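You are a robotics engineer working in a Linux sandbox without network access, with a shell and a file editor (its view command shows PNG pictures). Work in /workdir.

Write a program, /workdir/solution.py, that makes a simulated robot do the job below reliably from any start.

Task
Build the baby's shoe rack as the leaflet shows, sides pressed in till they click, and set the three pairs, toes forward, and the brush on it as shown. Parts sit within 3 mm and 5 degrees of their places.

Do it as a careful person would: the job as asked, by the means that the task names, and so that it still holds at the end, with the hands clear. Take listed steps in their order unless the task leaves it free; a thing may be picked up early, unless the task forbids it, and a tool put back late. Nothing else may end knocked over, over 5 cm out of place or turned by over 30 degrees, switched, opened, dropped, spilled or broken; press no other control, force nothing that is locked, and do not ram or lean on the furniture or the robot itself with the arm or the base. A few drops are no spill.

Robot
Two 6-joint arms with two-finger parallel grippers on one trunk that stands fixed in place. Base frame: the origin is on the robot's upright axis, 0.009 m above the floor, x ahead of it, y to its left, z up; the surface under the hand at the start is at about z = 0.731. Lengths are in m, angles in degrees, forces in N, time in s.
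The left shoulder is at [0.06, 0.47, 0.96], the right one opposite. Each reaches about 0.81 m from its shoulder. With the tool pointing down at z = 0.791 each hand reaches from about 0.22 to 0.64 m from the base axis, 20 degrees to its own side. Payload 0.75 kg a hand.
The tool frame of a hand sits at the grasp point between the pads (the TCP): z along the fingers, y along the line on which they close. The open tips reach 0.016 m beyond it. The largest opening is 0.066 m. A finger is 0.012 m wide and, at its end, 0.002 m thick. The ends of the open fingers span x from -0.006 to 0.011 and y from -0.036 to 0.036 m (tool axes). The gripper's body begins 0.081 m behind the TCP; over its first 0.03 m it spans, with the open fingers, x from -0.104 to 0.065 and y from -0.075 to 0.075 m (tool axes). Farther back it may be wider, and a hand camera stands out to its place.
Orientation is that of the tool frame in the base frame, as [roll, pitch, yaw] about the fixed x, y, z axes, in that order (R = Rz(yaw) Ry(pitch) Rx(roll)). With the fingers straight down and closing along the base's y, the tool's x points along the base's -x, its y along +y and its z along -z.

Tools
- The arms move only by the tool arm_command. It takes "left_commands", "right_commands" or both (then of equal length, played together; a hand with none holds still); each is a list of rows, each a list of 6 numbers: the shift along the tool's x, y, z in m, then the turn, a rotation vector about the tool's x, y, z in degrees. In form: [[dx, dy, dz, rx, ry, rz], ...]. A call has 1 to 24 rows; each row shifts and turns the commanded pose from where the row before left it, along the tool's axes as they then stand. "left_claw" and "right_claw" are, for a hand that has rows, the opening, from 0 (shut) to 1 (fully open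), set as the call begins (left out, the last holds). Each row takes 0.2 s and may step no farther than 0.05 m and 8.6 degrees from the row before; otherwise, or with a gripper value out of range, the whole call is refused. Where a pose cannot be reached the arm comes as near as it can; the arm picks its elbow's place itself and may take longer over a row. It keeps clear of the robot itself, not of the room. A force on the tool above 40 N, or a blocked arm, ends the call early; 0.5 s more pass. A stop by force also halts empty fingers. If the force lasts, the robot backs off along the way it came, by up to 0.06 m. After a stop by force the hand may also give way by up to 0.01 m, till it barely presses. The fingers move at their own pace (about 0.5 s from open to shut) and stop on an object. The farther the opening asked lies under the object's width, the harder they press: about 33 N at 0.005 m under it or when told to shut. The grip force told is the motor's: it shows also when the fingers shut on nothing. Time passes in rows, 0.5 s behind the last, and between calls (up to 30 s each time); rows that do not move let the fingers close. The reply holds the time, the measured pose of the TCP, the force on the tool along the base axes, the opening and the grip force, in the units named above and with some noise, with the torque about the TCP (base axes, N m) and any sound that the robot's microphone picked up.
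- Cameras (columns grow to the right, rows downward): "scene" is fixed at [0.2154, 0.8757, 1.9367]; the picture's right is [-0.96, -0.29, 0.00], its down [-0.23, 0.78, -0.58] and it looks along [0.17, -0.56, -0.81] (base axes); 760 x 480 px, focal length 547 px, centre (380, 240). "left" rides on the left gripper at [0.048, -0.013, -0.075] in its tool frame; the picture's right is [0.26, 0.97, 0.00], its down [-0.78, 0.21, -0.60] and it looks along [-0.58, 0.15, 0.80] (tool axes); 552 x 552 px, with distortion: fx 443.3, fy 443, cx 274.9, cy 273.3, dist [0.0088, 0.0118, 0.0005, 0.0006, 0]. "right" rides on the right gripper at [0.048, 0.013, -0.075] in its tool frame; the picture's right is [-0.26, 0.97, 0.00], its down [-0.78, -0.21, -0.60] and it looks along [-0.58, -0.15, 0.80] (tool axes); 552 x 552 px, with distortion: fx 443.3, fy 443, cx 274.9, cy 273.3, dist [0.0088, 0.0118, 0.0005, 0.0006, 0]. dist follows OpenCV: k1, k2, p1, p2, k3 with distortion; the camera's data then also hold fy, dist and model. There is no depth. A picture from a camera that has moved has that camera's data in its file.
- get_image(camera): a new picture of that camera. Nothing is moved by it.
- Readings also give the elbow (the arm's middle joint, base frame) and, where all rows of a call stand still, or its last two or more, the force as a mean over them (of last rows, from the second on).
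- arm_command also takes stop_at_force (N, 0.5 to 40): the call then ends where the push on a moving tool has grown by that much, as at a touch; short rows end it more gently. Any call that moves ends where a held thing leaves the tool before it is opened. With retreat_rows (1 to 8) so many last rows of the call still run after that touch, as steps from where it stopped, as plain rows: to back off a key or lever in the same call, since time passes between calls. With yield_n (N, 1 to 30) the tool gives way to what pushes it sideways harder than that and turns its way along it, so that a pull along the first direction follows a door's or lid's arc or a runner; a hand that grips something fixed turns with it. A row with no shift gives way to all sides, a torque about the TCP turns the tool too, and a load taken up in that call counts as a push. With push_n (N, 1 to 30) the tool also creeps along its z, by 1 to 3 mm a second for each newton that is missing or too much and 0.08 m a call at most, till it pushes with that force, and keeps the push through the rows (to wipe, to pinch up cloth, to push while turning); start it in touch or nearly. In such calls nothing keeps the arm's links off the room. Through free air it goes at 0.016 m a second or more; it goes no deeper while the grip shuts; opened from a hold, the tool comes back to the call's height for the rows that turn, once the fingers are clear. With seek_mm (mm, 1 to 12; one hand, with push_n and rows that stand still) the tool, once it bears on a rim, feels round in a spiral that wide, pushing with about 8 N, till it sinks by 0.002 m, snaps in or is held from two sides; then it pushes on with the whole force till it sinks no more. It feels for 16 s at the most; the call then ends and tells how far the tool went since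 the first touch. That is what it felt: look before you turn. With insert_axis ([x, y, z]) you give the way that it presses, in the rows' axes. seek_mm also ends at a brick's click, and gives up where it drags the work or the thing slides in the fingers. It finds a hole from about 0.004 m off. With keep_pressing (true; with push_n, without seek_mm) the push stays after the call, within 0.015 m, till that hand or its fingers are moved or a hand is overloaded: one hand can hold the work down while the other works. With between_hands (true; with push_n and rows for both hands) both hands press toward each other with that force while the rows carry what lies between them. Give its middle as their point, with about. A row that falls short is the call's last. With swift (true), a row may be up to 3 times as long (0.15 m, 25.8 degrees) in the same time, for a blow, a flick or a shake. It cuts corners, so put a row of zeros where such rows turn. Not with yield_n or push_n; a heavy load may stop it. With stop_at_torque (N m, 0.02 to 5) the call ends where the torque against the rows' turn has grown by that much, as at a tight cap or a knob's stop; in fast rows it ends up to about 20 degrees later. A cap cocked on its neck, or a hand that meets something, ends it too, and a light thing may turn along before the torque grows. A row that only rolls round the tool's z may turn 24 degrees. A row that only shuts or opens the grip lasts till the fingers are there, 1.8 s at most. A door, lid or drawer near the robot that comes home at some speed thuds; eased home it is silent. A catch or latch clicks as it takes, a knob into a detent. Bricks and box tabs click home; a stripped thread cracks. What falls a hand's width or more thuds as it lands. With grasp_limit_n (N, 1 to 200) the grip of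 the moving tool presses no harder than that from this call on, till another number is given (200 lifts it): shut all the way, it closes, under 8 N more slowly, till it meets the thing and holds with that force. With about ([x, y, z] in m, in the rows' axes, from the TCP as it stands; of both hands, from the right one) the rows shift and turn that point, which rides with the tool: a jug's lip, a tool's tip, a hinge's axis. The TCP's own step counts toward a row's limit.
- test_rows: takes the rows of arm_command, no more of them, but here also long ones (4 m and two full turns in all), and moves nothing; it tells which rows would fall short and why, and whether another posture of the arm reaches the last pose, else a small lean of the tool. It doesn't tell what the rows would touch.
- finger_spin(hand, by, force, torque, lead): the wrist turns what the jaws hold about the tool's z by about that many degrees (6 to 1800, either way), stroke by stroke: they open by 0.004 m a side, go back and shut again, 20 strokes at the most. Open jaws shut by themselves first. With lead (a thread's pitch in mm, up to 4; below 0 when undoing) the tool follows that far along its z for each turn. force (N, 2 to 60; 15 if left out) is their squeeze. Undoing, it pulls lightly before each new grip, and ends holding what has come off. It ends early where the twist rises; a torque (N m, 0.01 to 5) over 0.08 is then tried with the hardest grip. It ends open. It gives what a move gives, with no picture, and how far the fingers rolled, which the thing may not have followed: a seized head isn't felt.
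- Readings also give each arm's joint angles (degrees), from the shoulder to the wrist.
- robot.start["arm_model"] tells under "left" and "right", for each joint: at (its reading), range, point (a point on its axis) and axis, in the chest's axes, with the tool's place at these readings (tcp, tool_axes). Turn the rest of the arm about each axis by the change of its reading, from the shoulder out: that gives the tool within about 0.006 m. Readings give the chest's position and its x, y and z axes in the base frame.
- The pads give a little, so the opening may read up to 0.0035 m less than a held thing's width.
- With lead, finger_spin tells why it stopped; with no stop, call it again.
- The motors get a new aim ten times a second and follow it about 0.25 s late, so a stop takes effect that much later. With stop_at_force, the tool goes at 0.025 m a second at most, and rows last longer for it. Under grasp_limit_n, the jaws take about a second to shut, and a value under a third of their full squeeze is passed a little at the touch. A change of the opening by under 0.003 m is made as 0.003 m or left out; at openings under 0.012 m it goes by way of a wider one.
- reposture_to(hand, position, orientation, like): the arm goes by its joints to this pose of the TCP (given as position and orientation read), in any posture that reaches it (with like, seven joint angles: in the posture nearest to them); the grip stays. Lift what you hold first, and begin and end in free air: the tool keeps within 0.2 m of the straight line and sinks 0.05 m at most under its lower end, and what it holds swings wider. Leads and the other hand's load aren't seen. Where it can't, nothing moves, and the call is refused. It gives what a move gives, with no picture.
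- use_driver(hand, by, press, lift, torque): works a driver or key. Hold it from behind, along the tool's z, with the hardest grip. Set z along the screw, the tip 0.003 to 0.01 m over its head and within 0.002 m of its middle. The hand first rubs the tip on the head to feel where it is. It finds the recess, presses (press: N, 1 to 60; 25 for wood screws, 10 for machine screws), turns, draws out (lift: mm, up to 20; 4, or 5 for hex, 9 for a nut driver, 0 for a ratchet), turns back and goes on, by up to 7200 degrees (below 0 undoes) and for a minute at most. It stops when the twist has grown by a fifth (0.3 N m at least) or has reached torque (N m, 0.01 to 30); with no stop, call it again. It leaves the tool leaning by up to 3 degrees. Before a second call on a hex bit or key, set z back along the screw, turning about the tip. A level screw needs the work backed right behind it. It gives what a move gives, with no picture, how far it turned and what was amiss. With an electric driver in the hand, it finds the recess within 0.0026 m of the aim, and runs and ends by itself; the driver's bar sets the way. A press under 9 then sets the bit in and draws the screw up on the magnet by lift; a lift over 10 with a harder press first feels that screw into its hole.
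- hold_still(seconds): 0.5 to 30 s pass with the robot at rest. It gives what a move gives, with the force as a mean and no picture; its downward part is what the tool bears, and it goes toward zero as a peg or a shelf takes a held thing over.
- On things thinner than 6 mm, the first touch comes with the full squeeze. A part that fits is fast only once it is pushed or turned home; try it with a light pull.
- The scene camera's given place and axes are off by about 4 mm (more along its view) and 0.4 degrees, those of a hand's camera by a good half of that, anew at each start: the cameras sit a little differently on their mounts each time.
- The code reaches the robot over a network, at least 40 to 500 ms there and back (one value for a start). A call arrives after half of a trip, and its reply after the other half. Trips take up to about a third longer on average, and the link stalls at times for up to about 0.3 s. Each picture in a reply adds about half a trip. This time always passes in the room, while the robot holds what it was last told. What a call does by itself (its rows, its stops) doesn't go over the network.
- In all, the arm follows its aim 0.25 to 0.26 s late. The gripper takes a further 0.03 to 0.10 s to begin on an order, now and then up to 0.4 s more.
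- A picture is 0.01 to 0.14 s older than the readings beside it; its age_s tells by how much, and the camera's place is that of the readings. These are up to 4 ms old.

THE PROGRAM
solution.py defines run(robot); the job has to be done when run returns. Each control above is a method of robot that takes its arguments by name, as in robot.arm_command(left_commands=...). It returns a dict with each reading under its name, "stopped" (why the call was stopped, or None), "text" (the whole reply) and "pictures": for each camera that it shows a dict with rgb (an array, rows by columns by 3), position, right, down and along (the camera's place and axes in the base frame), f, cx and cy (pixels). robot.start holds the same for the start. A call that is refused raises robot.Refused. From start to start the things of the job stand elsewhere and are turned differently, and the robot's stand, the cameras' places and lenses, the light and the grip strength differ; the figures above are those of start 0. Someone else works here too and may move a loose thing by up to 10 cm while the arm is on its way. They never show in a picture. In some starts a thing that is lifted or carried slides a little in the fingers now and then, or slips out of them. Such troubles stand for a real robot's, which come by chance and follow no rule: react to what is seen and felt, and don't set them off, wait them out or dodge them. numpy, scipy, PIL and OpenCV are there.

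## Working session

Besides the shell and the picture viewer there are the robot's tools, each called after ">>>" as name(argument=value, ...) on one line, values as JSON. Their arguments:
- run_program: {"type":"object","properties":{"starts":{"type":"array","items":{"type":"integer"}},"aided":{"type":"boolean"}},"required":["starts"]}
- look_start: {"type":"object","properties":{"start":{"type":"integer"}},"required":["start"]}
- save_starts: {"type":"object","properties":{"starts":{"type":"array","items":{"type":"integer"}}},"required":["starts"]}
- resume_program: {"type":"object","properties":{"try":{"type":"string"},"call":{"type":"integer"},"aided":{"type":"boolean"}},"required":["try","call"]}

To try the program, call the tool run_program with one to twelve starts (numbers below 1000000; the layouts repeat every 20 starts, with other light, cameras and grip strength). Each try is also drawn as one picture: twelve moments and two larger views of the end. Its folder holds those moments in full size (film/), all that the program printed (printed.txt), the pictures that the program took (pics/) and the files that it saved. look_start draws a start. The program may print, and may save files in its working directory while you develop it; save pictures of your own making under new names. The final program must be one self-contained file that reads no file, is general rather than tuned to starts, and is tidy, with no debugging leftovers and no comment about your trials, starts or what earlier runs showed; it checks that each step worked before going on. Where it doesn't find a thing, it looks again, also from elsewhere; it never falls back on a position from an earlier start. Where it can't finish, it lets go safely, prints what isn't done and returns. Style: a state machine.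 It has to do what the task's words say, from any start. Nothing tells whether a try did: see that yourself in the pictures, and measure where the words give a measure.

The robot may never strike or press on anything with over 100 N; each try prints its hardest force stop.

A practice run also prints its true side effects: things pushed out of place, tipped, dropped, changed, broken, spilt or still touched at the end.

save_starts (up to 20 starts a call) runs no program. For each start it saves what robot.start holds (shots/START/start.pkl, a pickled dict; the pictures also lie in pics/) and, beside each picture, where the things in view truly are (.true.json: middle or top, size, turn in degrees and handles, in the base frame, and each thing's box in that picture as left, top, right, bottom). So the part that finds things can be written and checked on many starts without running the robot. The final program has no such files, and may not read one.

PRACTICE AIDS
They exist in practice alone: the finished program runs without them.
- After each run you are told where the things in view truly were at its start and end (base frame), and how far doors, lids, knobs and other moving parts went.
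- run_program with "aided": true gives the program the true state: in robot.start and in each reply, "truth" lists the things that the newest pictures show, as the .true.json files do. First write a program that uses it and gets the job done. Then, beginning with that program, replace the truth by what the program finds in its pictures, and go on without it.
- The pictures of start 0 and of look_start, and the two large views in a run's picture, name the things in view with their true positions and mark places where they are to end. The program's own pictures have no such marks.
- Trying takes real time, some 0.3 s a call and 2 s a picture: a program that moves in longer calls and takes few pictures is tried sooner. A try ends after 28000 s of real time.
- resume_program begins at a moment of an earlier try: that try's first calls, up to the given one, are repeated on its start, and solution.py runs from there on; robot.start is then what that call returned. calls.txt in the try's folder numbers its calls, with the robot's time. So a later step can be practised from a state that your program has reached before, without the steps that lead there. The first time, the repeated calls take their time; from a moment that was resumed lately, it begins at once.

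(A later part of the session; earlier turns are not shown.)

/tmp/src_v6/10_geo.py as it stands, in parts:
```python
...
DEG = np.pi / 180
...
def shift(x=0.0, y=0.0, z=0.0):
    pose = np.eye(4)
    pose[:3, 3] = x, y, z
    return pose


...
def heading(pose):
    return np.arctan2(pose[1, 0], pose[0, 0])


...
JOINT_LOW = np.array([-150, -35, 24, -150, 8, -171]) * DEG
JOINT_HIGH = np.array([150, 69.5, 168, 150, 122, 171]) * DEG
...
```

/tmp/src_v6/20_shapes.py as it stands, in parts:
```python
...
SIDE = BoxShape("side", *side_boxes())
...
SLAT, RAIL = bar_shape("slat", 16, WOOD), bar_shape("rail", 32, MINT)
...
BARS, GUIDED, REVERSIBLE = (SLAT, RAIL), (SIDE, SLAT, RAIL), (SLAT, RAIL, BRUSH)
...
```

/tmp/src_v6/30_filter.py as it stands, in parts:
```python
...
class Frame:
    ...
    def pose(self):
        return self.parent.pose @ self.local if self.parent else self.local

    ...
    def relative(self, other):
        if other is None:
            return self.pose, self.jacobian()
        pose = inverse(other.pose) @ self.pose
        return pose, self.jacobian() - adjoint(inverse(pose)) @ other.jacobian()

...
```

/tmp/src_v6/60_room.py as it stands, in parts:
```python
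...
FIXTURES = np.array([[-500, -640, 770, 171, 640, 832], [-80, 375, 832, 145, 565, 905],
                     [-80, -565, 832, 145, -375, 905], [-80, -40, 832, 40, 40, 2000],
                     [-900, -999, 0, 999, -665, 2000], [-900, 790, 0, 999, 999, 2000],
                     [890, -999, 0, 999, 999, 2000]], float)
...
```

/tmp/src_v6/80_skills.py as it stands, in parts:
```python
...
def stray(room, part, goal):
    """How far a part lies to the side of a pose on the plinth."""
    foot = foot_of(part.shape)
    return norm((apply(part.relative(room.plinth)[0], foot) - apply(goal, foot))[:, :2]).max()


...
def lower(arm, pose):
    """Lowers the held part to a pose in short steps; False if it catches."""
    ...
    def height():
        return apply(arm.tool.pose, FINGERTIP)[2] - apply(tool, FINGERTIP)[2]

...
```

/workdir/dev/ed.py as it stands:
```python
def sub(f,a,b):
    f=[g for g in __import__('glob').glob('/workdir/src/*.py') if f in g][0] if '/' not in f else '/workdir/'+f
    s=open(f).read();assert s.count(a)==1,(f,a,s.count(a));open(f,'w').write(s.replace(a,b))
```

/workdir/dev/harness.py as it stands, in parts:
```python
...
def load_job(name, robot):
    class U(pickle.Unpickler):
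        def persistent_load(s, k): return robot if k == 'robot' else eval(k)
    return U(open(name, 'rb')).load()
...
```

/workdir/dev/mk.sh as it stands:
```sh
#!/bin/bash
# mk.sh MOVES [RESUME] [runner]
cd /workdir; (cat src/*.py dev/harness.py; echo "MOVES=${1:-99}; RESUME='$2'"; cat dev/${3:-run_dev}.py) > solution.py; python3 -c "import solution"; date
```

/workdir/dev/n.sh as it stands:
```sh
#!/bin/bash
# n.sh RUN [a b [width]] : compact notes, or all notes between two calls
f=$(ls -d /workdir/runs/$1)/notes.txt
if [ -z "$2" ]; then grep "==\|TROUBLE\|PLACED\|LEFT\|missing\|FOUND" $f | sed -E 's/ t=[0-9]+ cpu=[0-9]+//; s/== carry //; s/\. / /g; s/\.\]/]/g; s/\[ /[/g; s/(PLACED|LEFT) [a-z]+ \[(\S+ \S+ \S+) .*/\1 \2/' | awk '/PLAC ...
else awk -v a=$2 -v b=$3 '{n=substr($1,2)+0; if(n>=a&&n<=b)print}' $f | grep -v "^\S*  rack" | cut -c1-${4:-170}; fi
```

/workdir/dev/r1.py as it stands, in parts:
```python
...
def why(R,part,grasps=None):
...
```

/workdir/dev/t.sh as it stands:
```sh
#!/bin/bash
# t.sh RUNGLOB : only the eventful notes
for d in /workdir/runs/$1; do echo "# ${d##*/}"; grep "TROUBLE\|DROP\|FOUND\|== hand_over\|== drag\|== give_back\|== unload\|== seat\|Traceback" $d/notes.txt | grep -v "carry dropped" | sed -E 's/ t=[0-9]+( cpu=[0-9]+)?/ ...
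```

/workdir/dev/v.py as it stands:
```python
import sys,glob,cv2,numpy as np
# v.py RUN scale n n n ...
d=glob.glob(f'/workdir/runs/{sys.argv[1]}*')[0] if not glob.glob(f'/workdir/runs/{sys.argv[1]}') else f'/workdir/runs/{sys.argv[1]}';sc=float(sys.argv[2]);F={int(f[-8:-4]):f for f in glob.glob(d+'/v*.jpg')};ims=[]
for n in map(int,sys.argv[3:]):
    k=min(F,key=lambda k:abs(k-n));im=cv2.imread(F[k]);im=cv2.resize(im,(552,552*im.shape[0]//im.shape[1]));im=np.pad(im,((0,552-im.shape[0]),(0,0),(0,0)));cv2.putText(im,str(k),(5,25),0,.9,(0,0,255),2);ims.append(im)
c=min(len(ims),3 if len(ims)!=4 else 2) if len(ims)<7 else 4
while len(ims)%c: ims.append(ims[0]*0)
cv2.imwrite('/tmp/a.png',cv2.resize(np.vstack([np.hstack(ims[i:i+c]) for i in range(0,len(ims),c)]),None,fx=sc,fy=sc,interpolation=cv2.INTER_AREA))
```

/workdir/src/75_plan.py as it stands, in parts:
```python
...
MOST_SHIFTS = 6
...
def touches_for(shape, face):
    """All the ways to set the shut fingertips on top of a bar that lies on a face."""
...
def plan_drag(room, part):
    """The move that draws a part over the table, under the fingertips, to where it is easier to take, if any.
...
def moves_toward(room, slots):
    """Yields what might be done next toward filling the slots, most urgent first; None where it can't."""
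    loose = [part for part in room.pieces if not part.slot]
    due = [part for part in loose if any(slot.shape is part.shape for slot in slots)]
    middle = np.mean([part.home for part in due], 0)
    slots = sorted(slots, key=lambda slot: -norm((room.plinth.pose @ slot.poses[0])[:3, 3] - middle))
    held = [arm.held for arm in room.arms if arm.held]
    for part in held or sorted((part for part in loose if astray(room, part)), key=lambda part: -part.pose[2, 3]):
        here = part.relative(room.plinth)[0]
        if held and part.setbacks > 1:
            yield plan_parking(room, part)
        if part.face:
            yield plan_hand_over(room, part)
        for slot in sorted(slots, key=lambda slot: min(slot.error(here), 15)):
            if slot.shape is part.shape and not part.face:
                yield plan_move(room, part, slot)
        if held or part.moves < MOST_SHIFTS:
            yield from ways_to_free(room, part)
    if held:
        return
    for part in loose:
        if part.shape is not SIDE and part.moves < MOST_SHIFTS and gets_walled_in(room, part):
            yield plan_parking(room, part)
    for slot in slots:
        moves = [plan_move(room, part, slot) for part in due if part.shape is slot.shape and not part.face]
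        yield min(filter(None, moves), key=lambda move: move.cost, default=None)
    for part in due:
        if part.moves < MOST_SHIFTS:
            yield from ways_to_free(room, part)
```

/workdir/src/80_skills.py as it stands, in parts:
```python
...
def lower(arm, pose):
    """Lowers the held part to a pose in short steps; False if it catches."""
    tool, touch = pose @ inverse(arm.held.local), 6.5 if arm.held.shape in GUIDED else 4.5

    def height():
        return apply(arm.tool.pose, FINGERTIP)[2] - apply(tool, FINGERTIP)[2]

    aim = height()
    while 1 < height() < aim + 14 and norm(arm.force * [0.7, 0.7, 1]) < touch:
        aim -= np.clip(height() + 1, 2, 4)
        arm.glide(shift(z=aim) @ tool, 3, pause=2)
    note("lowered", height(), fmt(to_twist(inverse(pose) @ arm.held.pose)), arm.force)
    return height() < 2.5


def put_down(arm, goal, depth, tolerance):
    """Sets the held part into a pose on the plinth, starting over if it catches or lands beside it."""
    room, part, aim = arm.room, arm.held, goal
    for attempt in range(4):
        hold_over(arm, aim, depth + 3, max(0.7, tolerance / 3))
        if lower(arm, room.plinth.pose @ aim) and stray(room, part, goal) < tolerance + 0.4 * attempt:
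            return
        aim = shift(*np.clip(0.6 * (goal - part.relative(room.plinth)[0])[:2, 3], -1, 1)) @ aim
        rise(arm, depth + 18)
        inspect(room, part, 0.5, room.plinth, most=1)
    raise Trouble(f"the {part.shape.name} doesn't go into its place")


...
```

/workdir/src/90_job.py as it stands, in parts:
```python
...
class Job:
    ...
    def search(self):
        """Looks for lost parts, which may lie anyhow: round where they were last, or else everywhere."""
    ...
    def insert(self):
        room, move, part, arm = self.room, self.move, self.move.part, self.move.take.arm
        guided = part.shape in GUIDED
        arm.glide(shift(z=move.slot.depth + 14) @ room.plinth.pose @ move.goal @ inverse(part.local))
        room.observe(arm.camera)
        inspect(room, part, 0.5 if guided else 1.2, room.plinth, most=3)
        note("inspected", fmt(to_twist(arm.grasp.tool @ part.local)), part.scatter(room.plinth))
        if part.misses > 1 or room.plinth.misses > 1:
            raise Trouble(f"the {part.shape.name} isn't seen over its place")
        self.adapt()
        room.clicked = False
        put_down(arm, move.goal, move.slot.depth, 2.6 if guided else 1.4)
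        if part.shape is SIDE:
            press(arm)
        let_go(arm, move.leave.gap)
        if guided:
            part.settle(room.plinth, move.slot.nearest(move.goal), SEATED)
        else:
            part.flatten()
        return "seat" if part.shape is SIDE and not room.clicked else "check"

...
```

```bash
cd /workdir/dev; ./n.sh 032_start141 | cut -c1-150 | sed -n '14,40p'; ./n.sh 032_start141 775 790 130; ./n.sh 032_start149 421 440 130
```

```text
[212] FOUND side [405.13 131.26 16 0 0 -56.93] face 0
[212] side 4 left lean-0 roll0 at[0 34 72] cost 0.00 from [405 131 16] SLOT [-105 0 5]
[283] TROUBLE insert the side doesn't go into its place
[284] side 4 left lean-6 roll0 at[-0 35 72] cost 0.00 from [389 187 30] SLOT [-105 0 5] -> PLACED 0.29 0.4 -0.23
[312] side 3 right lean20 roll0 at[0 34 72] cost 0.60 from [474 -84 5] SLOT [105 -0 5] -> PLACED -0.07 0.26 0.05
[353] slat 10 left lean-0 roll0 at[0 0 7] cost 0.00 from [450 376 0] SLOT [0 -110 29] -> PLACED 0.63 0.14 -0.33
[397] slat 8 left lean-0 roll0 at[0 0 7] cost 0.00 from [596 416 0] SLOT [0 -78 29] -> PLACED -0.12 0.89 -0.24
[461] slat 5 left lean10 roll0 at[0 0 7] cost 0.11 from [278 358 0] SLOT [0 84 84] -> PLACED 0.97 0.6 0.24
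[503] slat 7 left lean-0 roll0 at[0 0 7] cost 0.09 from [409 379 0] SLOT [-0 52 84] -> PLACED 0.04 -0.61 -0.93
[543] slat 6 left lean-0 roll0 at[0 0 7] cost 0.00 from [370 383 0] SLOT [0 20 84] -> PLACED 0.2 -0.32 -0.19
[588] slat 9 left lean-0 roll-8 at[-0 0 6] cost 1.72 from [229 357 0] SLOT [0 -46 29] -> PLACED -0.4 -0.61 -0.27
[628] rail 12 left lean10 roll0 at[0 0 22] cost 0.37 from [502 383 0] SLOT [-0 116 84] -> PLACED -0.41 -0.19 -0.44
[691] rail 11 left lean-0 roll0 at[0 0 22] cost 1.99 from [326 368 0] SLOT [0 -12 31] -> PLACED 0.34 -1.37 -1.44
[731] shoe 16 right lean30 roll30 at[-10 25 16] cost 16.30 from [674 -109 -0] to [416 -472 0] -> LEFT 2.57 -1.08 0.02
[761] shoe 16 right lean-40 roll0 at[0 12 11] cost 3.06 from [419 -472 0] SLOT [-74 -76 45]
[787] TROUBLE insert the right arm can't reach
[789] shoe 16 right lean-41 roll-6 at[0 12 10] cost 3.50 from [331 138 98] to [360 24 45] -> LEFT -0.79 1.54 -0.1
[803] shoe 16 left lean-0 roll0 at[0 12 11] cost 0.01 from [362 24 45] SLOT [-74 -76 45] -> PLACED 0.03 -0.03 -0.14
[841] shoe 15 right lean20 roll0 at[0 12 11] cost 1.66 from [467 -374 -0] SLOT [-26 -76 45] -> LEFT 0.02 1.87 -0.12
[882] shoe 15 left lean-0 roll0 at[0 12 11] cost 0.01 from [346 89 45] SLOT [-26 -77 45] -> PLACED -0.78 0.33 -0.03
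[944] shoe 14 right lean10 roll0 at[0 12 11] cost 0.29 from [387 -210 0] SLOT [26 -76 45] -> PLACED -0.46 0.46 -0.05
[997] shoe 13 right lean-0 roll0 at[0 12 11] cost 0.11 from [452 -282 0] SLOT [74 -77 45] -> PLACED -0.69 0.1 -0.08
[1037] shoe 18 right lean-40 roll0 at[0 12 11] cost 5.57 from [580 -216 -0] to [476 91 100] -> LEFT -0.23 1.65 -0.04
[1068] shoe 18 left lean10 roll0 at[0 12 11] cost 0.24 from [474 90 100] SLOT [-74 54 100] -> LEFT 1.85 -0.96 -0.16
[1107] shoe 18 left lean-0 roll0 at[0 12 11] cost 0.00 from [454 170 100] SLOT [-74 53 100] -> PLACED -0.17 -1.31 -0.14
[1139] shoe 17 right lean30 roll0 at[0 12 11] cost 5.70 from [637 -360 0] to [479 80 100] -> LEFT 0.08 0.52 -0.02
[1166] shoe 17 left lean-0 roll-8 at[-0 12 9] cost 0.53 from [479 80 100] SLOT [-26 53 100] -> PLACED 1.17 -0.11 -0.02
[776]  view r sh15:0.68/22/1.0 si4:0.83/9/0.2 sh13:0.70/10/2.3 sh16:0.77/46/0.3
[776] in hand [-0.19 0.24 1.58 0.24 0.36 0.22] 1.59 gap 27.40
[780]  view r pl0:0.72/14/0.5 si4:0.90/10/1.5 ra12:0.92/12/0.2 ra11:0.94/17/1.9 sh16:0.67/49/0.4
[780] in hand [-0.18 -0.05 1.61 0.1 0.3 0.14] 1.57 gap 27.40
[782]  view r sl9:1.00/13/1.3 sl5:1.00/11/0.7 si4:1.00/13/0.5 ra11:1.00/16/1.0 sh16:0.69/48/2.1
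[784]  view l pl0:0.91/35/1.8 si4:0.93/61/2.0 sl7:1.00/14/2.0 sl6:1.00/8/1.1 sl5:0.97/8/1.4 sl8:1.00/16/0.3 sl9:0.99/18/1.0 sl10:0
[786]  view l si4:0.95/53/0.1 sl7:1.00/10/0.6 sl5:1.00/8/0.9 sl6:1.00/17/1.9 sl8:0.93/21/0.4 si3:1.00/23/1.0 sl9:0.98/14/0.5 sl10:
[786] inspected [-1.1 -0.59 0.97 -0.52 6.01 0.64] 1.10
[787] TROUBLE insert the right arm can't reach
[789] == carry t=1344 cpu=93 shoe 16 right lean-41 roll-6 at[ 0. 12. 10.] cost 3.50 from [331. 138. 98.] to [360. 24. 45.]
[790]  view r pl0:0.67/15/0.0 ra11:0.89/18/1.9 si4:0.97/8/1.1 sh16:0.71/48/0.7
[790] in hand [-1.15 -0.45 1.06 -0.54 6.11 0.63] 1.29 gap 27.40
[421]  view r pl0:0.83/53/1.2 si3:0.92/59/1.3 si4:0.98/75/1.0 sl10:0.94/16/0.9 sl6:0.96/25/0.6 sl9:0.99/44/1.1 sl8:0.94/25/1.3 ho1
[421] PLACED slat [-0.17 1.22 -1.4 8.9 0.01 -0.01] 0.63
[421] == drag t=919 cpu=58 slat 7 left lean-0 roll30 at[ 0. 0. 16.] cost 5.79 from [737. 318. -0.] to [683. 273. -0.]
[423]  view l sl7:1.00/57/0.8 ra12:1.00/33/1.2
[426]  view l sl7:1.00/8/1.0 br19:0.92/34/1.4
[429]  home 2 0.93 q2 43
[431] drag 3 [-2.28 -0.09 6.7 ] [ 0.67 -0.08 -0.31 0.1 -0.15 0.13]
[432] drag [ 3.5 -1.9 -1.1] [ -0.75 -11.25 9.29 1.74 -0.19 -0.31]
[435]  view l ra12!:0.14/6/0.2 br19:0.90/23/1.3 sl7!:0.09/12/3.3
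[436]  view r pl0:0.83/53/1.0 si3:0.96/60/1.2 sl9:0.97/46/0.6 sl10:0.94/16/1.0 si4:0.96/90/0.4 sl6:0.92/25/0.5 sl8:0.91/26/1.2 br1
[438]  view l pl0:0.95/21/0.5 si4:1.00/10/0.6 ra12:0.99/37/0.5 sl7!:0.49/57/3.3
[440]  view l pl0:1.00/21/0.8 si4:1.00/11/0.1 ra12:1.00/22/0.6 sl7!:0.53/40/3.1
[440] LEFT slat [-0.28 0.2 0. 0. 0. -0.06] 19.20
[440] == search t=960
```

```bash
cd /workdir/dev; cat r1.py | head -30; ./n.sh 032_start149 | cut -c1-150 | sed -n '1,22p'
```

```text
from p1 import *
import collections
def why(R,part,grasps=None):
    O=R.obstacles([part]);T=Obstacles([(TABLE_TOP,np.eye(4))]);out=collections.defaultdict(list)
    for arm in R.arms:
        solve=arm.tool.solver()
        for g in grasps or grasps_for(part.shape,part.face):
            tool=part.pose@g.tool;low=solve(tool)
            if low is None: continue
            high=solve(shift(z=60)@tool);f,b=clearance(arm,low,g.width+4,O);f0,b0=clearance(arm,low,g.width+4,T)
            k='table/own' if f0<1.5 or b0<4 else 'things' if f<1.5 or b<4 else 'high' if high is None else 'ok' if stance(arm,part.pose,g,O) else 'highclear'
            out[arm.hand,k].append((round(min(f,b),1),gdesc(g)))
    d=[(part.pose[:2,3]-a.tool.shoulder.pose[:2,3]) for a in R.arms];print(part.shape.name,part.pose[:3,3].round(),[int(norm(x)) for x in d],[(a.tool.error/DEG).round(1).tolist() for a in R.arms],R.base.pose[:3,3].round())
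    for k,v in out.items(): print('  ',k,len(v),v[0],max(v))
if __name__=='__main__':
  for run,sel in (('025_start111',lambda p:p.shape is SLAT and p.pose[0,3]<225),('025_start112',lambda p:p.shape is SLAT and p.pose[0,3]<245),('025_start113',lambda p:p.shape is BRUSH),('025_start117',lambda p:p.shape.name=='shoe' and p.pose[1,3]>-50),('025_start110',lambda p:p.shape.name=='shoe' and p.pose[1,3]>-90)):
    R=load_job(sorted(glob.glob(f'/workdir/runs/{run}/job*.pkl'))[0],None).room;print(run)
    for p in filter(sel,R.pieces): why(R,p)
  R=truth_room(18)
  for p in R.pieces:
    if p.shape is BRUSH or p.pose[0,3]>720: why(R,p)

[41] == survey t=121
[63] missing []
[63] side 4 right lean10 roll0 at[0 34 72] cost 4.20 from [447 -168 5] to [436 16 16]
[75] TROUBLE pick the right arm was stopped: stopped in row 7 (right hand): the held thing left the tool; the commanded pose is now the measured one
[78] == search t=227
[93] FOUND side [446.6 -168.61 5.61 -0.07 -0.25 -99.46] face 0
[93] side 4 right lean-20 roll0 at[0 34 72] cost 4.46 from [447 -169 6] to [448 61 16] -> LEFT 0.74 0.39 0.02
[124] side 4 left lean-0 roll0 at[0 34 72] cost 0.20 from [447 61 16] SLOT [-105 0 5] -> PLACED 0.21 0.36 0.12
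[167] side 3 right lean10 roll0 at[0 34 72] cost 0.13 from [454 -122 5] SLOT [105 0 5] -> PLACED 0.07 -0.32 0.53
[217] slat 10 left lean-0 roll0 at[0 0 7] cost 0.00 from [359 365 0] SLOT [-0 -110 29] -> PLACED -0.57 1 0.48
[259] slat 6 left lean-0 roll0 at[0 0 7] cost 0.00 from [415 358 0] SLOT [0 -78 29] -> PLACED 0.2 0.68 -0.48
[299] slat 8 left lean-0 roll0 at[0 0 7] cost 0.00 from [500 358 -0] SLOT [0 -46 29] -> PLACED 0.45 0.99 0.06
[339] slat 9 left lean10 roll0 at[0 0 7] cost 0.30 from [565 341 0] SLOT [0 20 84] -> PLACED 0.17 -0.36 0.21
[378] slat 5 left lean-10 roll8 at[-0 -0 6] cost 4.33 from [664 343 0] SLOT [-0 53 85] -> PLACED -0.17 1.22 -1.4
[421] == drag slat 7 left lean-0 roll30 at[0 0 16] cost 5.79 from [737 318 -0] to [683 273 -0] -> LEFT -0.28 0.2 0
[440] == search t=960
[453] FOUND slat [736.26 314.28 8.58 -78.02 -55.72 54.86] face 3
[453] == hand_over slat 7 left lean-10 roll66 at[0 -1 7] cost 8.51 from [736 314 9] to [419 -109 127]
[487] slat 7 right lean0 roll-0 at[67 -0 8] cost 6.13 from [465 -104 160] to [472 -488 0] -> LEFT 0.21 1.26 0.07
[503] slat 7 right lean-40 roll0 at[0 0 7] cost 2.63 from [471 -489 0] SLOT [0 84 84] -> PLACED 0.09 -0.51 0.3
[544] rail 11 left lean-50 roll0 at[0 0 22] cost 5.40 from [453 353 0] SLOT [0 118 86] -> PLACED -0.37 -1.03 -0.41
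```

```bash
cd /workdir/dev; cat > /tmp/q.py <<'E'
import sys;sys.path.insert(0,'/workdir/dev')
from r1 import *
for n in (63,421,453):
    R=load_job('/workdir/runs/032_start149/job%04d.pkl'%n,None).room
    why(R,R.parts[7])
print(JOINT_LOW/DEG,JOINT_HIGH/DEG, R.leaflet.pose[:3,3], heading(R.leaflet.pose)/DEG)
E
python3 /tmp/q.py; python3 v.py 032_start149 0.7 423 426 438 440
```

```text
slat [737. 318.   0.] [691, 1040] [[0.6, -0.2, -0.6, -2.3, 0.4, -0.7], [-1.0, -0.1, 0.4, 3.0, -0.3, 1.9]] [   2.   -1. -748.]
slat [737. 318.  -0.] [691, 1040] [[0.6, -0.1, -0.7, -2.2, 0.4, -0.7], [-1.1, 0.0, 0.3, 3.0, -0.3, 1.9]] [   1.   -1. -747.]
slat [736. 314.   9.] [692, 1036] [[0.6, -0.1, -0.7, -2.2, 0.4, -0.6], [-1.1, 0.0, 0.3, 3.0, -0.3, 1.9]] [   1.   -1. -747.]
   ('left', 'ok') 25 (np.float64(2.8), 'lean-0 roll66 at[ 0. -0.  7.]') (np.float64(2.9), 'lean10 roll66 at[-92.  -1.   7.]')
   ('left', 'things') 2 (np.float64(0.1), 'lean10 roll-66 at[-92.  -1.   7.]') (np.float64(1.5), 'lean-0 roll-66 at[-118.   -0.    7.]')
[-150.  -35.   24. -150.    8. -171.] [150.   69.5 168.  150.  122.  171. ] [769.483  37.499  -3.455] -101.35913968518082
```

View /tmp/a.png

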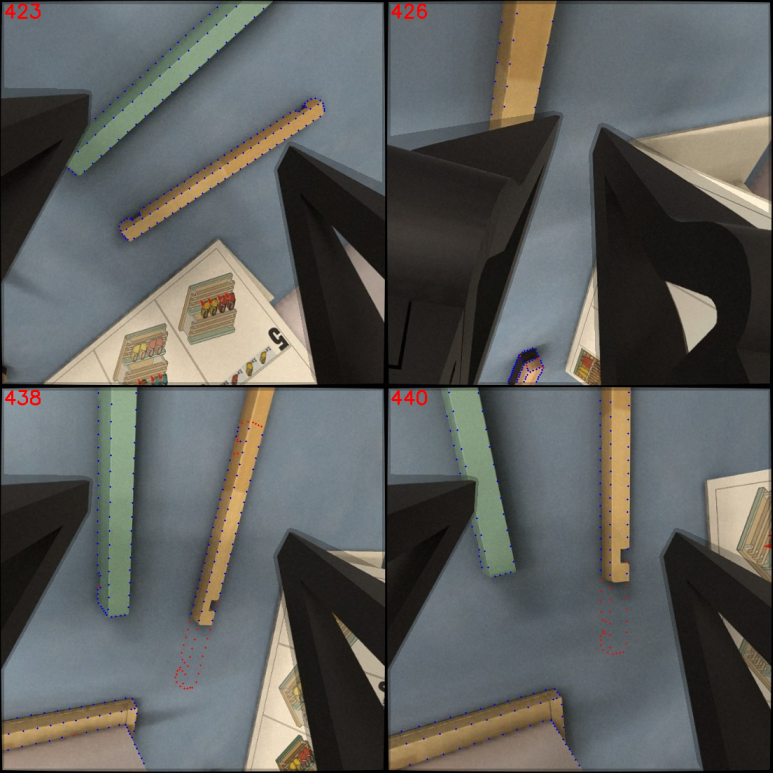

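```bash
cd /workdir/dev; cat > tt.py <<'E'
import glob,re,sys,collections
C=collections.Counter();G=collections.defaultdict(lambda:[0,0])
for d in [d for a in sys.argv[1:] for d in sorted(glob.glob('/workdir/runs/'+a))]:
    cur=None
    try: f=open(d+'/notes.txt')
    except: continue
    for l in f:
        m=re.search(r'== (carry|hand_over|drag) t=\d+ cpu=\d+ (\w+) \d+ \w+ lean(\S+) roll(\S+)',l)
        if m:
            r=abs(int(m.group(4)));cur=(m.group(2),min(r,90-r)//4*4);G[cur][0]+=1
        if 'TROUBLE' in l and 'dropped' not in l:
            t=re.sub(r'stopped in row.*hand\): |left|right|;.*','',l.split('TROUBLE ')[1].strip());C[cur and cur[0],t[:70]]+=1
            if t.startswith('pick') and 'the tool' not in t: G[cur][1]+=1
for k,v in sorted(C.items(),key=lambda x:-x[1]): print(v,*k)
print({k:v for k,v in sorted(G.items())})
E
python3 tt.py '02[6-9]*' '03*'
```

```text
3 side insert the side doesn't go into its place
2 side pick the  arm was stopped: the held thing  the tool
2 slat approach the slat isn't where it was
2 slat carry the  arm was stopped: the held thing  the tool
1 side seat the  arm was stopped: the force on the tool passed its limit at 4
1 slat insert the slat doesn't go into its place
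1 shoe pick the fingers don't get round the shoe
1 brush approach the brush isn't where it was
1 side carry the  hand doesn't hold the side
1 side pick the  arm was stopped: out of reach
1 side recover the  arm was stopped: out of reach
1 brush pick the  arm was stopped: the held thing  the tool
1 side carry the  arm was stopped: the held thing  the tool
1 shoe insert the  arm can't reach
1 slat pick the slat isn't where it was
1 shoe pick the  arm was stopped: the held thing  the tool
1 shoe approach the shoe isn't where it was
{('brush', 0): [23, 0], ('brush', 8): [4, 0], ('brush', 24): [1, 0], ('brush', 36): [1, 0], ('rail', 0): [34, 0], ('shoe', 0): [140, 0], ('shoe', 4): [1, 0], ('shoe', 8): [13, 0], ('shoe', 16): [3, 1], ('shoe', 24): [1, 0], ('shoe', 28): [2, 0], ('side', 0): [56, 1], ('slat', 0): [91, 0], ('slat', 8): [15, 1], ('slat', 16): [3, 0], ('slat', 24): [4, 0], ('slat', 28): [1, 0]}
```

```bash
cd /workdir/dev; python3 - <<'E'
from ed import sub
sub('80_skills', '"""Lowers the held part to a pose in short steps; False if it catches."""', '"""Lowers the held part to a pose in short steps; returns how far above it the part comes to rest."""')
sub('80_skills', 'return height() < 2.5', 'return height()')
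sub('80_skills', '''        if lower(arm, room.plinth.pose @ aim) and stray(room, part, goal) < tolerance + 0.4 * attempt:
            return
        aim = shift(*np.clip(0.6 * (goal - part.relative(room.plinth)[0])[:2, 3], -1, 1)) @ aim
''', '''        short = lower(arm, room.plinth.pose @ aim)
        if short < 2.5 and (part.shape in GUIDED or stray(room, part, goal) < tolerance + 0.4 * attempt):
            return
        miss = (goal - part.relative(room.plinth)[0])[:2, 3]
        if part.shape is SIDE and short < depth - 2:
            # One end has caught. Held behind its middle, a side sinks the deeper if that is the front end.
            miss = np.array([0, 1.3 * np.sign(depth / 2 - short)])
        aim = shift(*np.clip(0.6 * miss, -1, 1)) @ aim
''')
sub('90_job', 'move.slot.depth, 2.6 if guided else 1.4)', 'move.slot.depth, 1.4)')
sub('75_plan', '''    for part in loose:
        if part.shape is not SIDE and part.moves < MOST_SHIFTS and gets_walled_in''', '''    for part in loose:
        if part.shape in BARS and len(part.failed_grasps) % 4 == 3:
            yield plan_drag(room, part)
        if part.shape is not SIDE and part.moves < MOST_SHIFTS and gets_walled_in''')
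E
./mk.sh 120
```

```text
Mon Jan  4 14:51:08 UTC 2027
```

>>> run_program(starts=[150,151,152,155,156,158,159], aided=true)

```text
start 150: the program ran to its end; ended at 1918 s after 970 calls; force stops 0; side effects: none; picture: runs/033_start150/film.png
truly, at the start (base frame, m): rack plinth middle [0.377, 0.075, 0.748], turned -84.0 degrees; rack slat middle [0.209, 0.364, 0.748], turned -83.0 degrees; rack slat middle [0.246, 0.356, 0.748], turned -82.0 degrees; rack slat middle [0.356, 0.357, 0.748], turned -83.0 degrees; heel rail middle [0.323, 0.361, 0.756], turned -83.0 degrees; rack slat middle [0.414, 0.484, 0.748], turned 93.0 degrees; rack slat middle [0.604, 0.275, 0.748], turned 82.0 degrees; rack slat middle [0.52, 0.375, 0.748], turned -82.0 degrees; heel rail middle [0.48, 0.378, 0.756], turned -83.0 degrees; pram shoe middle [0.623, -0.223, 0.754], turned 70.0 degrees; pram shoe middle [0.687, -0.33, 0.754], turned -123.0 degrees; pram shoe middle [0.493, -0.231, 0.754], turned -94.0 degrees; pram shoe middle [0.357, -0.322, 0.754], turned 80.0 degrees; pram shoe middle [0.64, -0.047, 0.754], turned -150.0 degrees; pram shoe middle [0.546, -0.383, 0.754], turned -81.0 degrees; small shoe brush middle [0.592, 0.081, 0.753], turned -122.0 degrees
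truly, at the end (base frame, m): rack plinth middle [0.377, 0.075, 0.748], turned -84.0 degrees; rack slat middle [0.331, 0.071, 0.777], turned 96.0 degrees; rack slat middle [0.397, 0.077, 0.832], turned 96.0 degrees; rack slat middle [0.428, 0.081, 0.832], turned 96.0 degrees; heel rail middle [0.363, 0.073, 0.785], turned 96.0 degrees; rack slat middle [0.267, 0.064, 0.777], turned -84.0 degrees; rack slat middle [0.46, 0.083, 0.832], turned 96.0 degrees; rack slat middle [0.299, 0.067, 0.777], turned 96.0 degrees; heel rail middle [0.492, 0.087, 0.84], turned -84.0 degrees; pram shoe middle [0.293, 0.139, 0.799], turned 95.0 degrees; pram shoe middle [0.299, 0.095, 0.799], turned 96.0 degrees; pram shoe middle [0.302, 0.039, 0.799], turned 95.0 degrees; pram shoe middle [0.308, -0.005, 0.799], turned 96.0 degrees; pram shoe middle [0.422, 0.152, 0.854], turned 93.0 degrees; pram shoe middle [0.427, 0.108, 0.854], turned 97.0 degrees; small shoe brush middle [0.432, 0.031, 0.853], turned -84.0 degrees
The rack is built and filled.
placed 17 moves 27 troubles 3

start 151: the program ran to its end; ended at 958 s after 509 calls; force stops 0; side effects: none; picture: runs/033_start151/film.png
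truly, at the start (base frame, m): rack plinth middle [0.362, 0.017, 0.754], turned -91.0 degrees; rack slat middle [0.219, 0.316, 0.754], turned -89.0 degrees; rack slat middle [0.335, 0.297, 0.754], turned -88.0 degrees; heel rail middle [0.299, 0.317, 0.762], turned -87.0 degrees; rack slat middle [0.375, 0.314, 0.754], turned -84.0 degrees; rack slat middle [0.432, 0.335, 0.754], turned -82.0 degrees; rack slat middle [0.573, 0.232, 0.754], turned -80.0 degrees; heel rail middle [0.498, 0.361, 0.762], turned -90.0 degrees; pram shoe middle [0.671, -0.257, 0.76], turned 96.0 degrees; pram shoe middle [0.507, -0.436, 0.76], turned -101.0 degrees; pram shoe middle [0.573, -0.213, 0.76], turned 176.0 degrees; pram shoe middle [0.29, -0.401, 0.76], turned 97.0 degrees; pram shoe middle [0.331, -0.268, 0.76], turned 88.0 degrees; pram shoe middle [0.417, -0.341, 0.76], turned 85.0 degrees; small shoe brush middle [0.613, -0.06, 0.759], turned -169.0 degrees; stepped side middle [0.375, -0.156, 0.799], turned -88.0 degrees
truly, at the end (base frame, m): rack plinth middle [0.361, 0.018, 0.754], turned -90.0 degrees; rack slat middle [0.18, 0.338, 0.754], turned -88.0 degrees; rack slat middle [0.283, 0.019, 0.783], turned 90.0 degrees; rack slat middle [0.315, 0.019, 0.783], turned 90.0 degrees; heel rail middle [0.299, 0.317, 0.762], turned -87.0 degrees; rack slat middle [0.381, 0.018, 0.838], turned -90.0 degrees; rack slat middle [0.413, 0.017, 0.838], turned -90.0 degrees; rack slat middle [0.445, 0.018, 0.838], turned -90.0 degrees; heel rail middle [0.498, 0.361, 0.762], turned -90.0 degrees; pram shoe middle [0.671, -0.257, 0.76], turned 96.0 degrees; pram shoe middle [0.507, -0.436, 0.76], turned -101.0 degrees; pram shoe middle [0.573, -0.213, 0.76], turned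 176.0 degrees; pram shoe middle [0.29, -0.401, 0.76], turned 97.0 degrees; pram shoe middle [0.331, -0.268, 0.76], turned 88.0 degrees; pram shoe middle [0.417, -0.341, 0.76], turned 85.0 degrees; small shoe brush middle [0.613, -0.06, 0.759], turned -169.0 degrees
Not done; not in place: slat, rail, rail, shoe, shoe, shoe, shoe, shoe, shoe, brush.
placed 7 moves 10 troubles 1

start 152: the program ran to its end; ended at 1628 s after 975 calls; force stops 0; side effects: none; picture: runs/033_start152/film.png
truly, at the start (base frame, m): rack plinth middle [0.367, 0.017, 0.746], turned -90.0 degrees; rack slat middle [0.212, 0.291, 0.746], turned -87.0 degrees; rack slat middle [0.27, 0.308, 0.746], turned -95.0 degrees; rack slat middle [0.368, 0.315, 0.746], turned -91.0 degrees; heel rail middle [0.326, 0.333, 0.754], turned -87.0 degrees; rack slat middle [0.412, 0.332, 0.746], turned -88.0 degrees; rack slat middle [0.474, 0.333, 0.746], turned -81.0 degrees; rack slat middle [0.576, 0.113, 0.746], turned 96.0 degrees; heel rail middle [0.623, 0.403, 0.754], turned 56.0 degrees; pram shoe middle [0.527, -0.311, 0.751], turned 106.0 degrees; pram shoe middle [0.673, -0.286, 0.751], turned 61.0 degrees; pram shoe middle [0.303, -0.275, 0.751], turned 106.0 degrees; pram shoe middle [0.273, -0.4, 0.751], turned 135.0 degrees; pram shoe middle [0.451, -0.492, 0.751], turned -9.0 degrees; pram shoe middle [0.416, -0.296, 0.751], turned 14.0 degrees; small shoe brush middle [0.61, -0.178, 0.751], turned -147.0 degrees
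truly, at the end (base frame, m): rack plinth middle [0.367, 0.017, 0.746], turned -90.0 degrees; rack slat middle [0.321, 0.017, 0.775], turned -90.0 degrees; rack slat middle [0.388, 0.017, 0.83], turned -90.0 degrees; rack slat middle [0.419, 0.017, 0.83], turned -90.0 degrees; heel rail middle [0.354, 0.017, 0.783], turned -90.0 degrees; rack slat middle [0.257, 0.018, 0.775], turned 89.0 degrees; rack slat middle [0.452, 0.016, 0.83], turned -90.0 degrees; rack slat middle [0.29, 0.018, 0.775], turned 90.0 degrees; heel rail middle [0.484, 0.016, 0.838], turned -90.0 degrees; pram shoe middle [0.291, 0.089, 0.796], turned 89.0 degrees; pram shoe middle [0.292, 0.044, 0.796], turned 89.0 degrees; pram shoe middle [0.292, -0.01, 0.796], turned 89.0 degrees; pram shoe middle [0.291, -0.054, 0.796], turned 90.0 degrees; pram shoe middle [0.422, 0.087, 0.851], turned 89.0 degrees; pram shoe middle [0.422, 0.045, 0.851], turned 89.0 degrees; small shoe brush middle [0.419, -0.034, 0.851], turned -91.0 degrees
The rack is built and filled.
placed 17 moves 21 troubles 0

start 155: the program ran to its end; ended at 2180 s after 1128 calls; force stops 0; side effects: none; picture: runs/033_start155/film.png
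truly, at the start (base frame, m): rack plinth middle [0.369, 0.109, 0.748], turned -91.0 degrees; rack slat middle [0.265, 0.391, 0.748], turned -86.0 degrees; rack slat middle [0.327, 0.416, 0.748], turned -94.0 degrees; rack slat middle [0.41, 0.443, 0.748], turned -94.0 degrees; heel rail middle [0.364, 0.409, 0.756], turned -93.0 degrees; rack slat middle [0.45, 0.432, 0.748], turned -96.0 degrees; rack slat middle [0.489, 0.401, 0.748], turned -93.0 degrees; rack slat middle [0.583, 0.337, 0.748], turned -98.0 degrees; heel rail middle [0.528, 0.394, 0.756], turned -90.0 degrees; pram shoe middle [0.302, -0.358, 0.753], turned 55.0 degrees; pram shoe middle [0.622, -0.339, 0.753], turned 120.0 degrees; pram shoe middle [0.283, -0.179, 0.753], turned 87.0 degrees; pram shoe middle [0.297, -0.242, 0.753], turned 83.0 degrees; pram shoe middle [0.58, -0.18, 0.753], turned 134.0 degrees; pram shoe middle [0.453, -0.319, 0.753], turned 40.0 degrees; small shoe brush middle [0.589, -0.026, 0.753], turned -131.0 degrees
truly, at the end (base frame, m): rack plinth middle [0.369, 0.109, 0.748], turned -91.0 degrees; rack slat middle [0.322, 0.109, 0.777], turned 89.0 degrees; rack slat middle [0.421, 0.108, 0.832], turned 89.0 degrees; rack slat middle [0.389, 0.109, 0.832], turned 89.0 degrees; heel rail middle [0.355, 0.109, 0.785], turned -91.0 degrees; rack slat middle [0.259, 0.111, 0.777], turned 89.0 degrees; rack slat middle [0.452, 0.107, 0.832], turned 89.0 degrees; rack slat middle [0.29, 0.111, 0.777], turned 89.0 degrees; heel rail middle [0.484, 0.107, 0.84], turned -91.0 degrees; pram shoe middle [0.293, 0.182, 0.799], turned 87.0 degrees; pram shoe middle [0.294, 0.139, 0.799], turned 88.0 degrees; pram shoe middle [0.292, 0.081, 0.799], turned 89.0 degrees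; pram shoe middle [0.29, 0.039, 0.799], turned 89.0 degrees; pram shoe middle [0.424, 0.18, 0.854], turned 87.0 degrees; pram shoe middle [0.422, 0.136, 0.854], turned 90.0 degrees; small shoe brush middle [0.419, 0.058, 0.853], turned 89.0 degrees
The rack is built and filled.
placed 17 moves 27 troubles 3

start 156: the program ran to its end; ended at 2347 s after 1370 calls; force stops 0; side effects: none; picture: runs/033_start156/film.png
truly, at the start (base frame, m): rack plinth middle [0.437, 0.019, 0.746], turned -98.0 degrees; rack slat middle [0.331, 0.364, 0.746], turned -96.0 degrees; rack slat middle [0.366, 0.324, 0.746], turned -95.0 degrees; rack slat middle [0.456, 0.321, 0.746], turned -97.0 degrees; heel rail middle [0.425, 0.358, 0.754], turned -96.0 degrees; rack slat middle [0.506, 0.325, 0.746], turned -98.0 degrees; rack slat middle [0.54, 0.31, 0.746], turned -97.0 degrees; rack slat middle [0.64, 0.378, 0.746], turned 91.0 degrees; heel rail middle [0.576, 0.308, 0.754], turned -99.0 degrees; pram shoe middle [0.614, -0.298, 0.752], turned -91.0 degrees; pram shoe middle [0.422, -0.443, 0.752], turned 93.0 degrees; pram shoe middle [0.336, -0.28, 0.752], turned 70.0 degrees; pram shoe middle [0.256, -0.467, 0.752], turned -54.0 degrees; pram shoe middle [0.486, -0.365, 0.752], turned 85.0 degrees; pram shoe middle [0.334, -0.35, 0.752], turned -103.0 degrees; small shoe brush middle [0.665, -0.07, 0.751], turned 133.0 degrees
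truly, at the end (base frame, m): rack plinth middle [0.437, 0.019, 0.746], turned -98.0 degrees; rack slat middle [0.52, 0.006, 0.83], turned -98.0 degrees; rack slat middle [0.359, 0.03, 0.775], turned 82.0 degrees; rack slat middle [0.457, 0.016, 0.83], turned -98.0 degrees; heel rail middle [0.552, 0.002, 0.838], turned -98.0 degrees; rack slat middle [0.328, 0.034, 0.775], turned 82.0 degrees; rack slat middle [0.488, 0.011, 0.83], turned -98.0 degrees; rack slat middle [0.391, 0.025, 0.775], turned 82.0 degrees; heel rail middle [0.423, 0.02, 0.783], turned 82.0 degrees; pram shoe middle [0.371, 0.1, 0.797], turned 82.0 degrees; pram shoe middle [0.364, 0.058, 0.797], turned 82.0 degrees; pram shoe middle [0.357, 0.002, 0.797], turned 81.0 degrees; pram shoe middle [0.351, -0.04, 0.797], turned 82.0 degrees; pram shoe middle [0.5, 0.081, 0.852], turned 82.0 degrees; pram shoe middle [0.493, 0.039, 0.852], turned 82.0 degrees; small shoe brush middle [0.48, -0.038, 0.851], turned -98.0 degrees
The rack is built and filled.
placed 17 moves 33 troubles 5

start 158: the program ran to its end; ended at 2574 s after 1430 calls; force stops 0; side effects: none; picture: runs/033_start158/film.png
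truly, at the start (base frame, m): rack plinth middle [0.464, 0.043, 0.756], turned -82.0 degrees; rack slat middle [0.267, 0.291, 0.756], turned -74.0 degrees; rack slat middle [0.309, 0.303, 0.756], turned -77.0 degrees; rack slat middle [0.385, 0.365, 0.756], turned 105.0 degrees; heel rail middle [0.349, 0.312, 0.764], turned -76.0 degrees; rack slat middle [0.431, 0.332, 0.756], turned -77.0 degrees; rack slat middle [0.472, 0.341, 0.756], turned -78.0 degrees; rack slat middle [0.582, 0.365, 0.756], turned -73.0 degrees; heel rail middle [0.518, 0.357, 0.764], turned -74.0 degrees; pram shoe middle [0.712, -0.19, 0.762], turned 98.0 degrees; pram shoe middle [0.767, -0.289, 0.762], turned 26.0 degrees; pram shoe middle [0.446, -0.31, 0.762], turned 110.0 degrees; pram shoe middle [0.66, -0.309, 0.762], turned -41.0 degrees; pram shoe middle [0.575, -0.246, 0.762], turned 104.0 degrees; pram shoe middle [0.513, -0.379, 0.762], turned -49.0 degrees; small shoe brush middle [0.66, 0.064, 0.761], turned -179.0 degrees
truly, at the end (base frame, m): rack plinth middle [0.464, 0.042, 0.756], turned -82.0 degrees; rack slat middle [0.387, 0.032, 0.785], turned 98.0 degrees; rack slat middle [0.484, 0.045, 0.84], turned 98.0 degrees; rack slat middle [0.355, 0.027, 0.785], turned -82.0 degrees; heel rail middle [0.579, 0.058, 0.848], turned -82.0 degrees; rack slat middle [0.418, 0.036, 0.785], turned -82.0 degrees; rack slat middle [0.516, 0.049, 0.84], turned -82.0 degrees; rack slat middle [0.547, 0.054, 0.84], turned -82.0 degrees; heel rail middle [0.451, 0.041, 0.793], turned 98.0 degrees; pram shoe middle [0.379, 0.102, 0.807], turned 97.0 degrees; pram shoe middle [0.384, 0.059, 0.807], turned 99.0 degrees; pram shoe middle [0.393, 0.005, 0.807], turned 97.0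 degrees; pram shoe middle [0.398, -0.04, 0.807], turned 97.0 degrees; pram shoe middle [0.508, 0.122, 0.862], turned 96.0 degrees; pram shoe middle [0.514, 0.076, 0.862], turned 98.0 degrees; small shoe brush middle [0.522, 0.001, 0.861], turned -82.0 degrees
The rack is built and filled.
placed 17 moves 31 troubles 3

start 159: the program ran to its end; ended at 1708 s after 1037 calls; force stops 0; side effects: none; picture: runs/033_start159/film.png
truly, at the start (base frame, m): rack plinth middle [0.423, 0.033, 0.756], turned -94.0 degrees; rack slat middle [0.238, 0.34, 0.756], turned -92.0 degrees; rack slat middle [0.283, 0.318, 0.756], turned -88.0 degrees; rack slat middle [0.367, 0.322, 0.756], turned -88.0 degrees; heel rail middle [0.325, 0.337, 0.764], turned -91.0 degrees; rack slat middle [0.41, 0.357, 0.756], turned -85.0 degrees; rack slat middle [0.451, 0.325, 0.756], turned -88.0 degrees; rack slat middle [0.6, 0.398, 0.756], turned -80.0 degrees; heel rail middle [0.533, 0.353, 0.764], turned -85.0 degrees; pram shoe middle [0.491, -0.245, 0.762], turned 83.0 degrees; pram shoe middle [0.584, -0.325, 0.762], turned 93.0 degrees; pram shoe middle [0.286, -0.269, 0.762], turned 94.0 degrees; pram shoe middle [0.323, -0.345, 0.762], turned 92.0 degrees; pram shoe middle [0.503, -0.46, 0.762], turned 38.0 degrees; pram shoe middle [0.379, -0.483, 0.762], turned 31.0 degrees; small shoe brush middle [0.632, -0.146, 0.761], turned -27.0 degrees
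truly, at the end (base frame, m): rack plinth middle [0.423, 0.033, 0.756], turned -94.0 degrees; rack slat middle [0.313, 0.04, 0.785], turned 86.0 degrees; rack slat middle [0.475, 0.03, 0.84], turned 87.0 degrees; rack slat middle [0.377, 0.036, 0.785], turned 87.0 degrees; heel rail middle [0.409, 0.034, 0.793], turned -94.0 degrees; rack slat middle [0.345, 0.038, 0.785], turned 86.0 degrees; rack slat middle [0.443, 0.032, 0.84], turned -94.0 degrees; rack slat middle [0.507, 0.027, 0.84], turned -94.0 degrees; heel rail middle [0.539, 0.026, 0.848], turned -94.0 degrees; pram shoe middle [0.351, 0.108, 0.807], turned 87.0 degrees; pram shoe middle [0.349, 0.066, 0.807], turned 87.0 degrees; pram shoe middle [0.345, 0.01, 0.807], turned 85.0 degrees; pram shoe middle [0.341, -0.034, 0.807], turned 87.0 degrees; pram shoe middle [0.48, 0.1, 0.862], turned 86.0 degrees; pram shoe middle [0.478, 0.058, 0.862], turned 87.0 degrees; small shoe brush middle [0.472, -0.019, 0.861], turned -94.0 degrees
The rack is built and filled.
placed 17 moves 23 troubles 0
```

```bash
cd /workdir/dev; python3 ev.py '033*'; ./t.sh '033*'; ./n.sh 033_start151 | cut -c1-140; cat > /tmp/q.py <<'E'
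import sys;sys.path.insert(0,'/workdir/dev')
from r1 import *
R=load_job('/workdir/runs/033_start151/end.pkl',None).room
p=[p for p in R.pieces if p.shape is SLAT and not p.slot][0]
why(R,p);why(R,p,touches_for(SLAT,0));print(FIXTURES)
E
python3 /tmp/q.py
```

```text
033_start150 placed 17 moves 27 troubles 3 bars 0.9 free 0.5 1.3 1.6 0.8 0.7 0.5 1.6 catch 4 seat 0 search 0 thud 0
033_start151 placed 7 moves 10 troubles 1 bars 353.9 free 356.5 426.5 261.2 350.0 223.7 319.4 225.5 catch 6 seat 1 search 1 thud 0
033_start152 placed 17 moves 21 troubles 0 bars 0.8 free 1.6 2.3 1.9 1.5 2.2 1.6 0.7 catch 1 seat 0 search 0 thud 0
033_start155 placed 17 moves 27 troubles 3 bars 1.1 free 0.8 1.5 1.5 1.1 0.7 0.8 0.8 catch 2 seat 0 search 3 thud 0
033_start156 placed 17 moves 33 troubles 5 bars 0.8 free 0.9 1.5 0.5 1.9 1.3 1.0 1.3 catch 8 seat 0 search 3 thud 0
033_start158 placed 17 moves 31 troubles 3 bars 1.1 free 1.3 0.8 1.3 0.6 1.4 1.5 1.3 catch 13 seat 0 search 2 thud 0
033_start159 placed 17 moves 23 troubles 0 bars 0.8 free 1.9 0.7 0.4 1.1 1.8 0.6 1.3 catch 6 seat 0 search 0 thud 0
# 033_start150
[470] !approach left arm was stopped: out of reach;[475] !approach left arm was stopped: out of reach;[480] !approach left arm was stopped: out of reach;[482] drag slat 6 left lean-0 roll-16 at[-85 0 16] cost 4;
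# 033_start151
[164] !insert side doesn't go into its place;[189] seat;[476] drag slat 5 left lean15 roll-30 at[-45 -3 17] cost 6;[506] FOUND slat [188 340 0 1 -1 -87] face 0;[506] unload;
# 033_start152

# 033_start155
[326] !pick left arm was stopped: held thing left tool; commanded pose is n;[341] FOUND slat [392 450 0 0 0 85] face 0;[890] !pick right arm was stopped: held thing left tool; commanded pose is ;[907] FOUND shoe [564 -166 0 0 0 -46] face 0;[1073] !pick left arm was stopped: held thing left tool; commanded pose is ;[1087] FOUND brush [424 615 0 0 0 68] face 0;
# 033_start156
[453] !pick left arm was stopped: held thing left tool; commanded pose is n;[471] FOUND slat [475 329 8 -65 75 -75] face 3;[471] hand_over slat 9 left lean180 roll90 at[0 1 8] cost 2;[668] !insert left arm can't reach;[933] !pick right arm was stopped: held thing left tool; commanded pose is ;[951] FOUND shoe [371 -270 0 -0 -0 -105] face 0;[1255] !pick right arm was stopped: held thing left tool; commanded pose is;[1272] FOUND brush [478 -502 9 -19 81 22] face 1;[1272] hand_over brush 19 right lean92 roll90 at[0 0 13] cost 4;[1287] !hand_over hands find no place to meet;[1302] hand_over brush 19 right lean-25 roll-90 at[0 0 13] cost 3;
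# 033_start158
[727] !set_down shoe doesn't go into its place;[758] !set_down shoe doesn't go into its place;[762] give_back;[791] FOUND shoe [566 -418 0 0 0 101] face 0;[1045] !pick right arm was stopped: held thing left tool; commanded pose is;[1061] FOUND shoe [489 -390 0 0 0 131] face 0;
# 033_start159


[37] == survey t=94
[61] missing []
[61] side 3 right lean-0 roll0 at[0 34 72] cost 3.50 from [384 -153 5] to [370 5 16] -> LEFT -0.59 -0.87 0.02
[89] side 3 left lean-0 roll0 at[0 34 72] cost 0.02 from [371 5 16] SLOT [-105 0 5]
[164] TROUBLE insert the side doesn't go into its place
[166] side 3 left lean2 roll0 at[-0 34 71] cost 0.00 from [373 125 93] SLOT [-105 0 5]
[189] == seat t=374 -> PLACED 0.04 -0.02 0.2
[211] side 4 right lean-0 roll0 at[0 34 72] cost 0.03 from [386 -202 5] SLOT [105 0 5] -> PLACED -0.18 0.14 1.05
[253] slat 8 left lean10 roll0 at[0 0 7] cost 0.30 from [582 234 -0] SLOT [0 84 84] -> PLACED 0.01 0.03 0.2
[305] slat 10 left lean10 roll0 at[0 0 7] cost 0.11 from [440 338 -0] SLOT [0 52 84] -> PLACED -0.61 -0.33 -0.12
[355] slat 9 left lean-0 roll0 at[0 0 7] cost 0.03 from [384 315 0] SLOT [0 20 84] -> PLACED 0.12 0.13 -1.08
[395] slat 6 left lean-0 roll8 at[0 0 6] cost 0.51 from [344 299 0] SLOT [0 -46 29] -> PLACED 0.17 0.06 -0.47
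[435] slat 7 left lean-0 roll-8 at[-0 0 6] cost 2.85 from [228 318 -0] SLOT [-0 -78 29] -> PLACED -0.36 -0.14 -0.87
[476] == drag slat 5 left lean15 roll-30 at[-45 -3 17] cost 6.66 from [192 334 0] to [238 422 0] -> LEFT 0.27 0.19 -0
[495] == search t=916
[506] FOUND slat [188.85 340.37 0.14 1.61 -1.32 -87.74] face 0
[506] == unload t=941
slat [189. 340.   0.] [178, 816] [[0.5, -0.2, 0.1, -1.6, 0.6, -4.1], [-0.2, -0.7, -0.0, 0.5, 0.6, 0.7]] [  10.    3. -746.]
   ('left', 'table/own') 1046 (np.float64(-39.7), 'lean-0 roll0 at[0. 0. 7.]') (np.float64(-14.5), 'lean-10 roll24 at[118.  -1.   9.]')
   ('right', 'table/own') 46 (np.float64(-35.9), 'lean30 roll0 at[118.   0.   7.]') (np.float64(-30.0), 'lean-40 roll16 at[118.  -0.   9.]')
slat [189. 340.   0.] [178, 816] [[0.5, -0.2, 0.1, -1.6, 0.6, -4.1], [-0.2, -0.7, -0.0, 0.5, 0.6, 0.7]] [  10.    3. -746.]
   ('left', 'table/own') 810 (np.float64(-30.4), 'lean-0 roll0 at[ 0.  0. 16.]') (np.float64(-0.1), 'lean-0 roll-30 at[85.  3. 16.]')
   ('right', 'table/own') 15 (np.float64(-41.6), 'lean45 roll0 at[85.  0. 20.]') (np.float64(-36.6), 'lean-45 roll0 at[85.  3. 20.]')
[[-500. -640.  770.  171.  640.  832.]
 [ -80.  375.  832.  145.  565.  905.]
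 [ -80. -565.  832.  145. -375.  905.]
 [ -80.  -40.  832.   40.   40. 2000.]
 [-900. -999.    0.  999. -665. 2000.]
 [-900.  790.    0.  999.  999. 2000.]
 [ 890. -999.    0.  999.  999. 2000.]]
```

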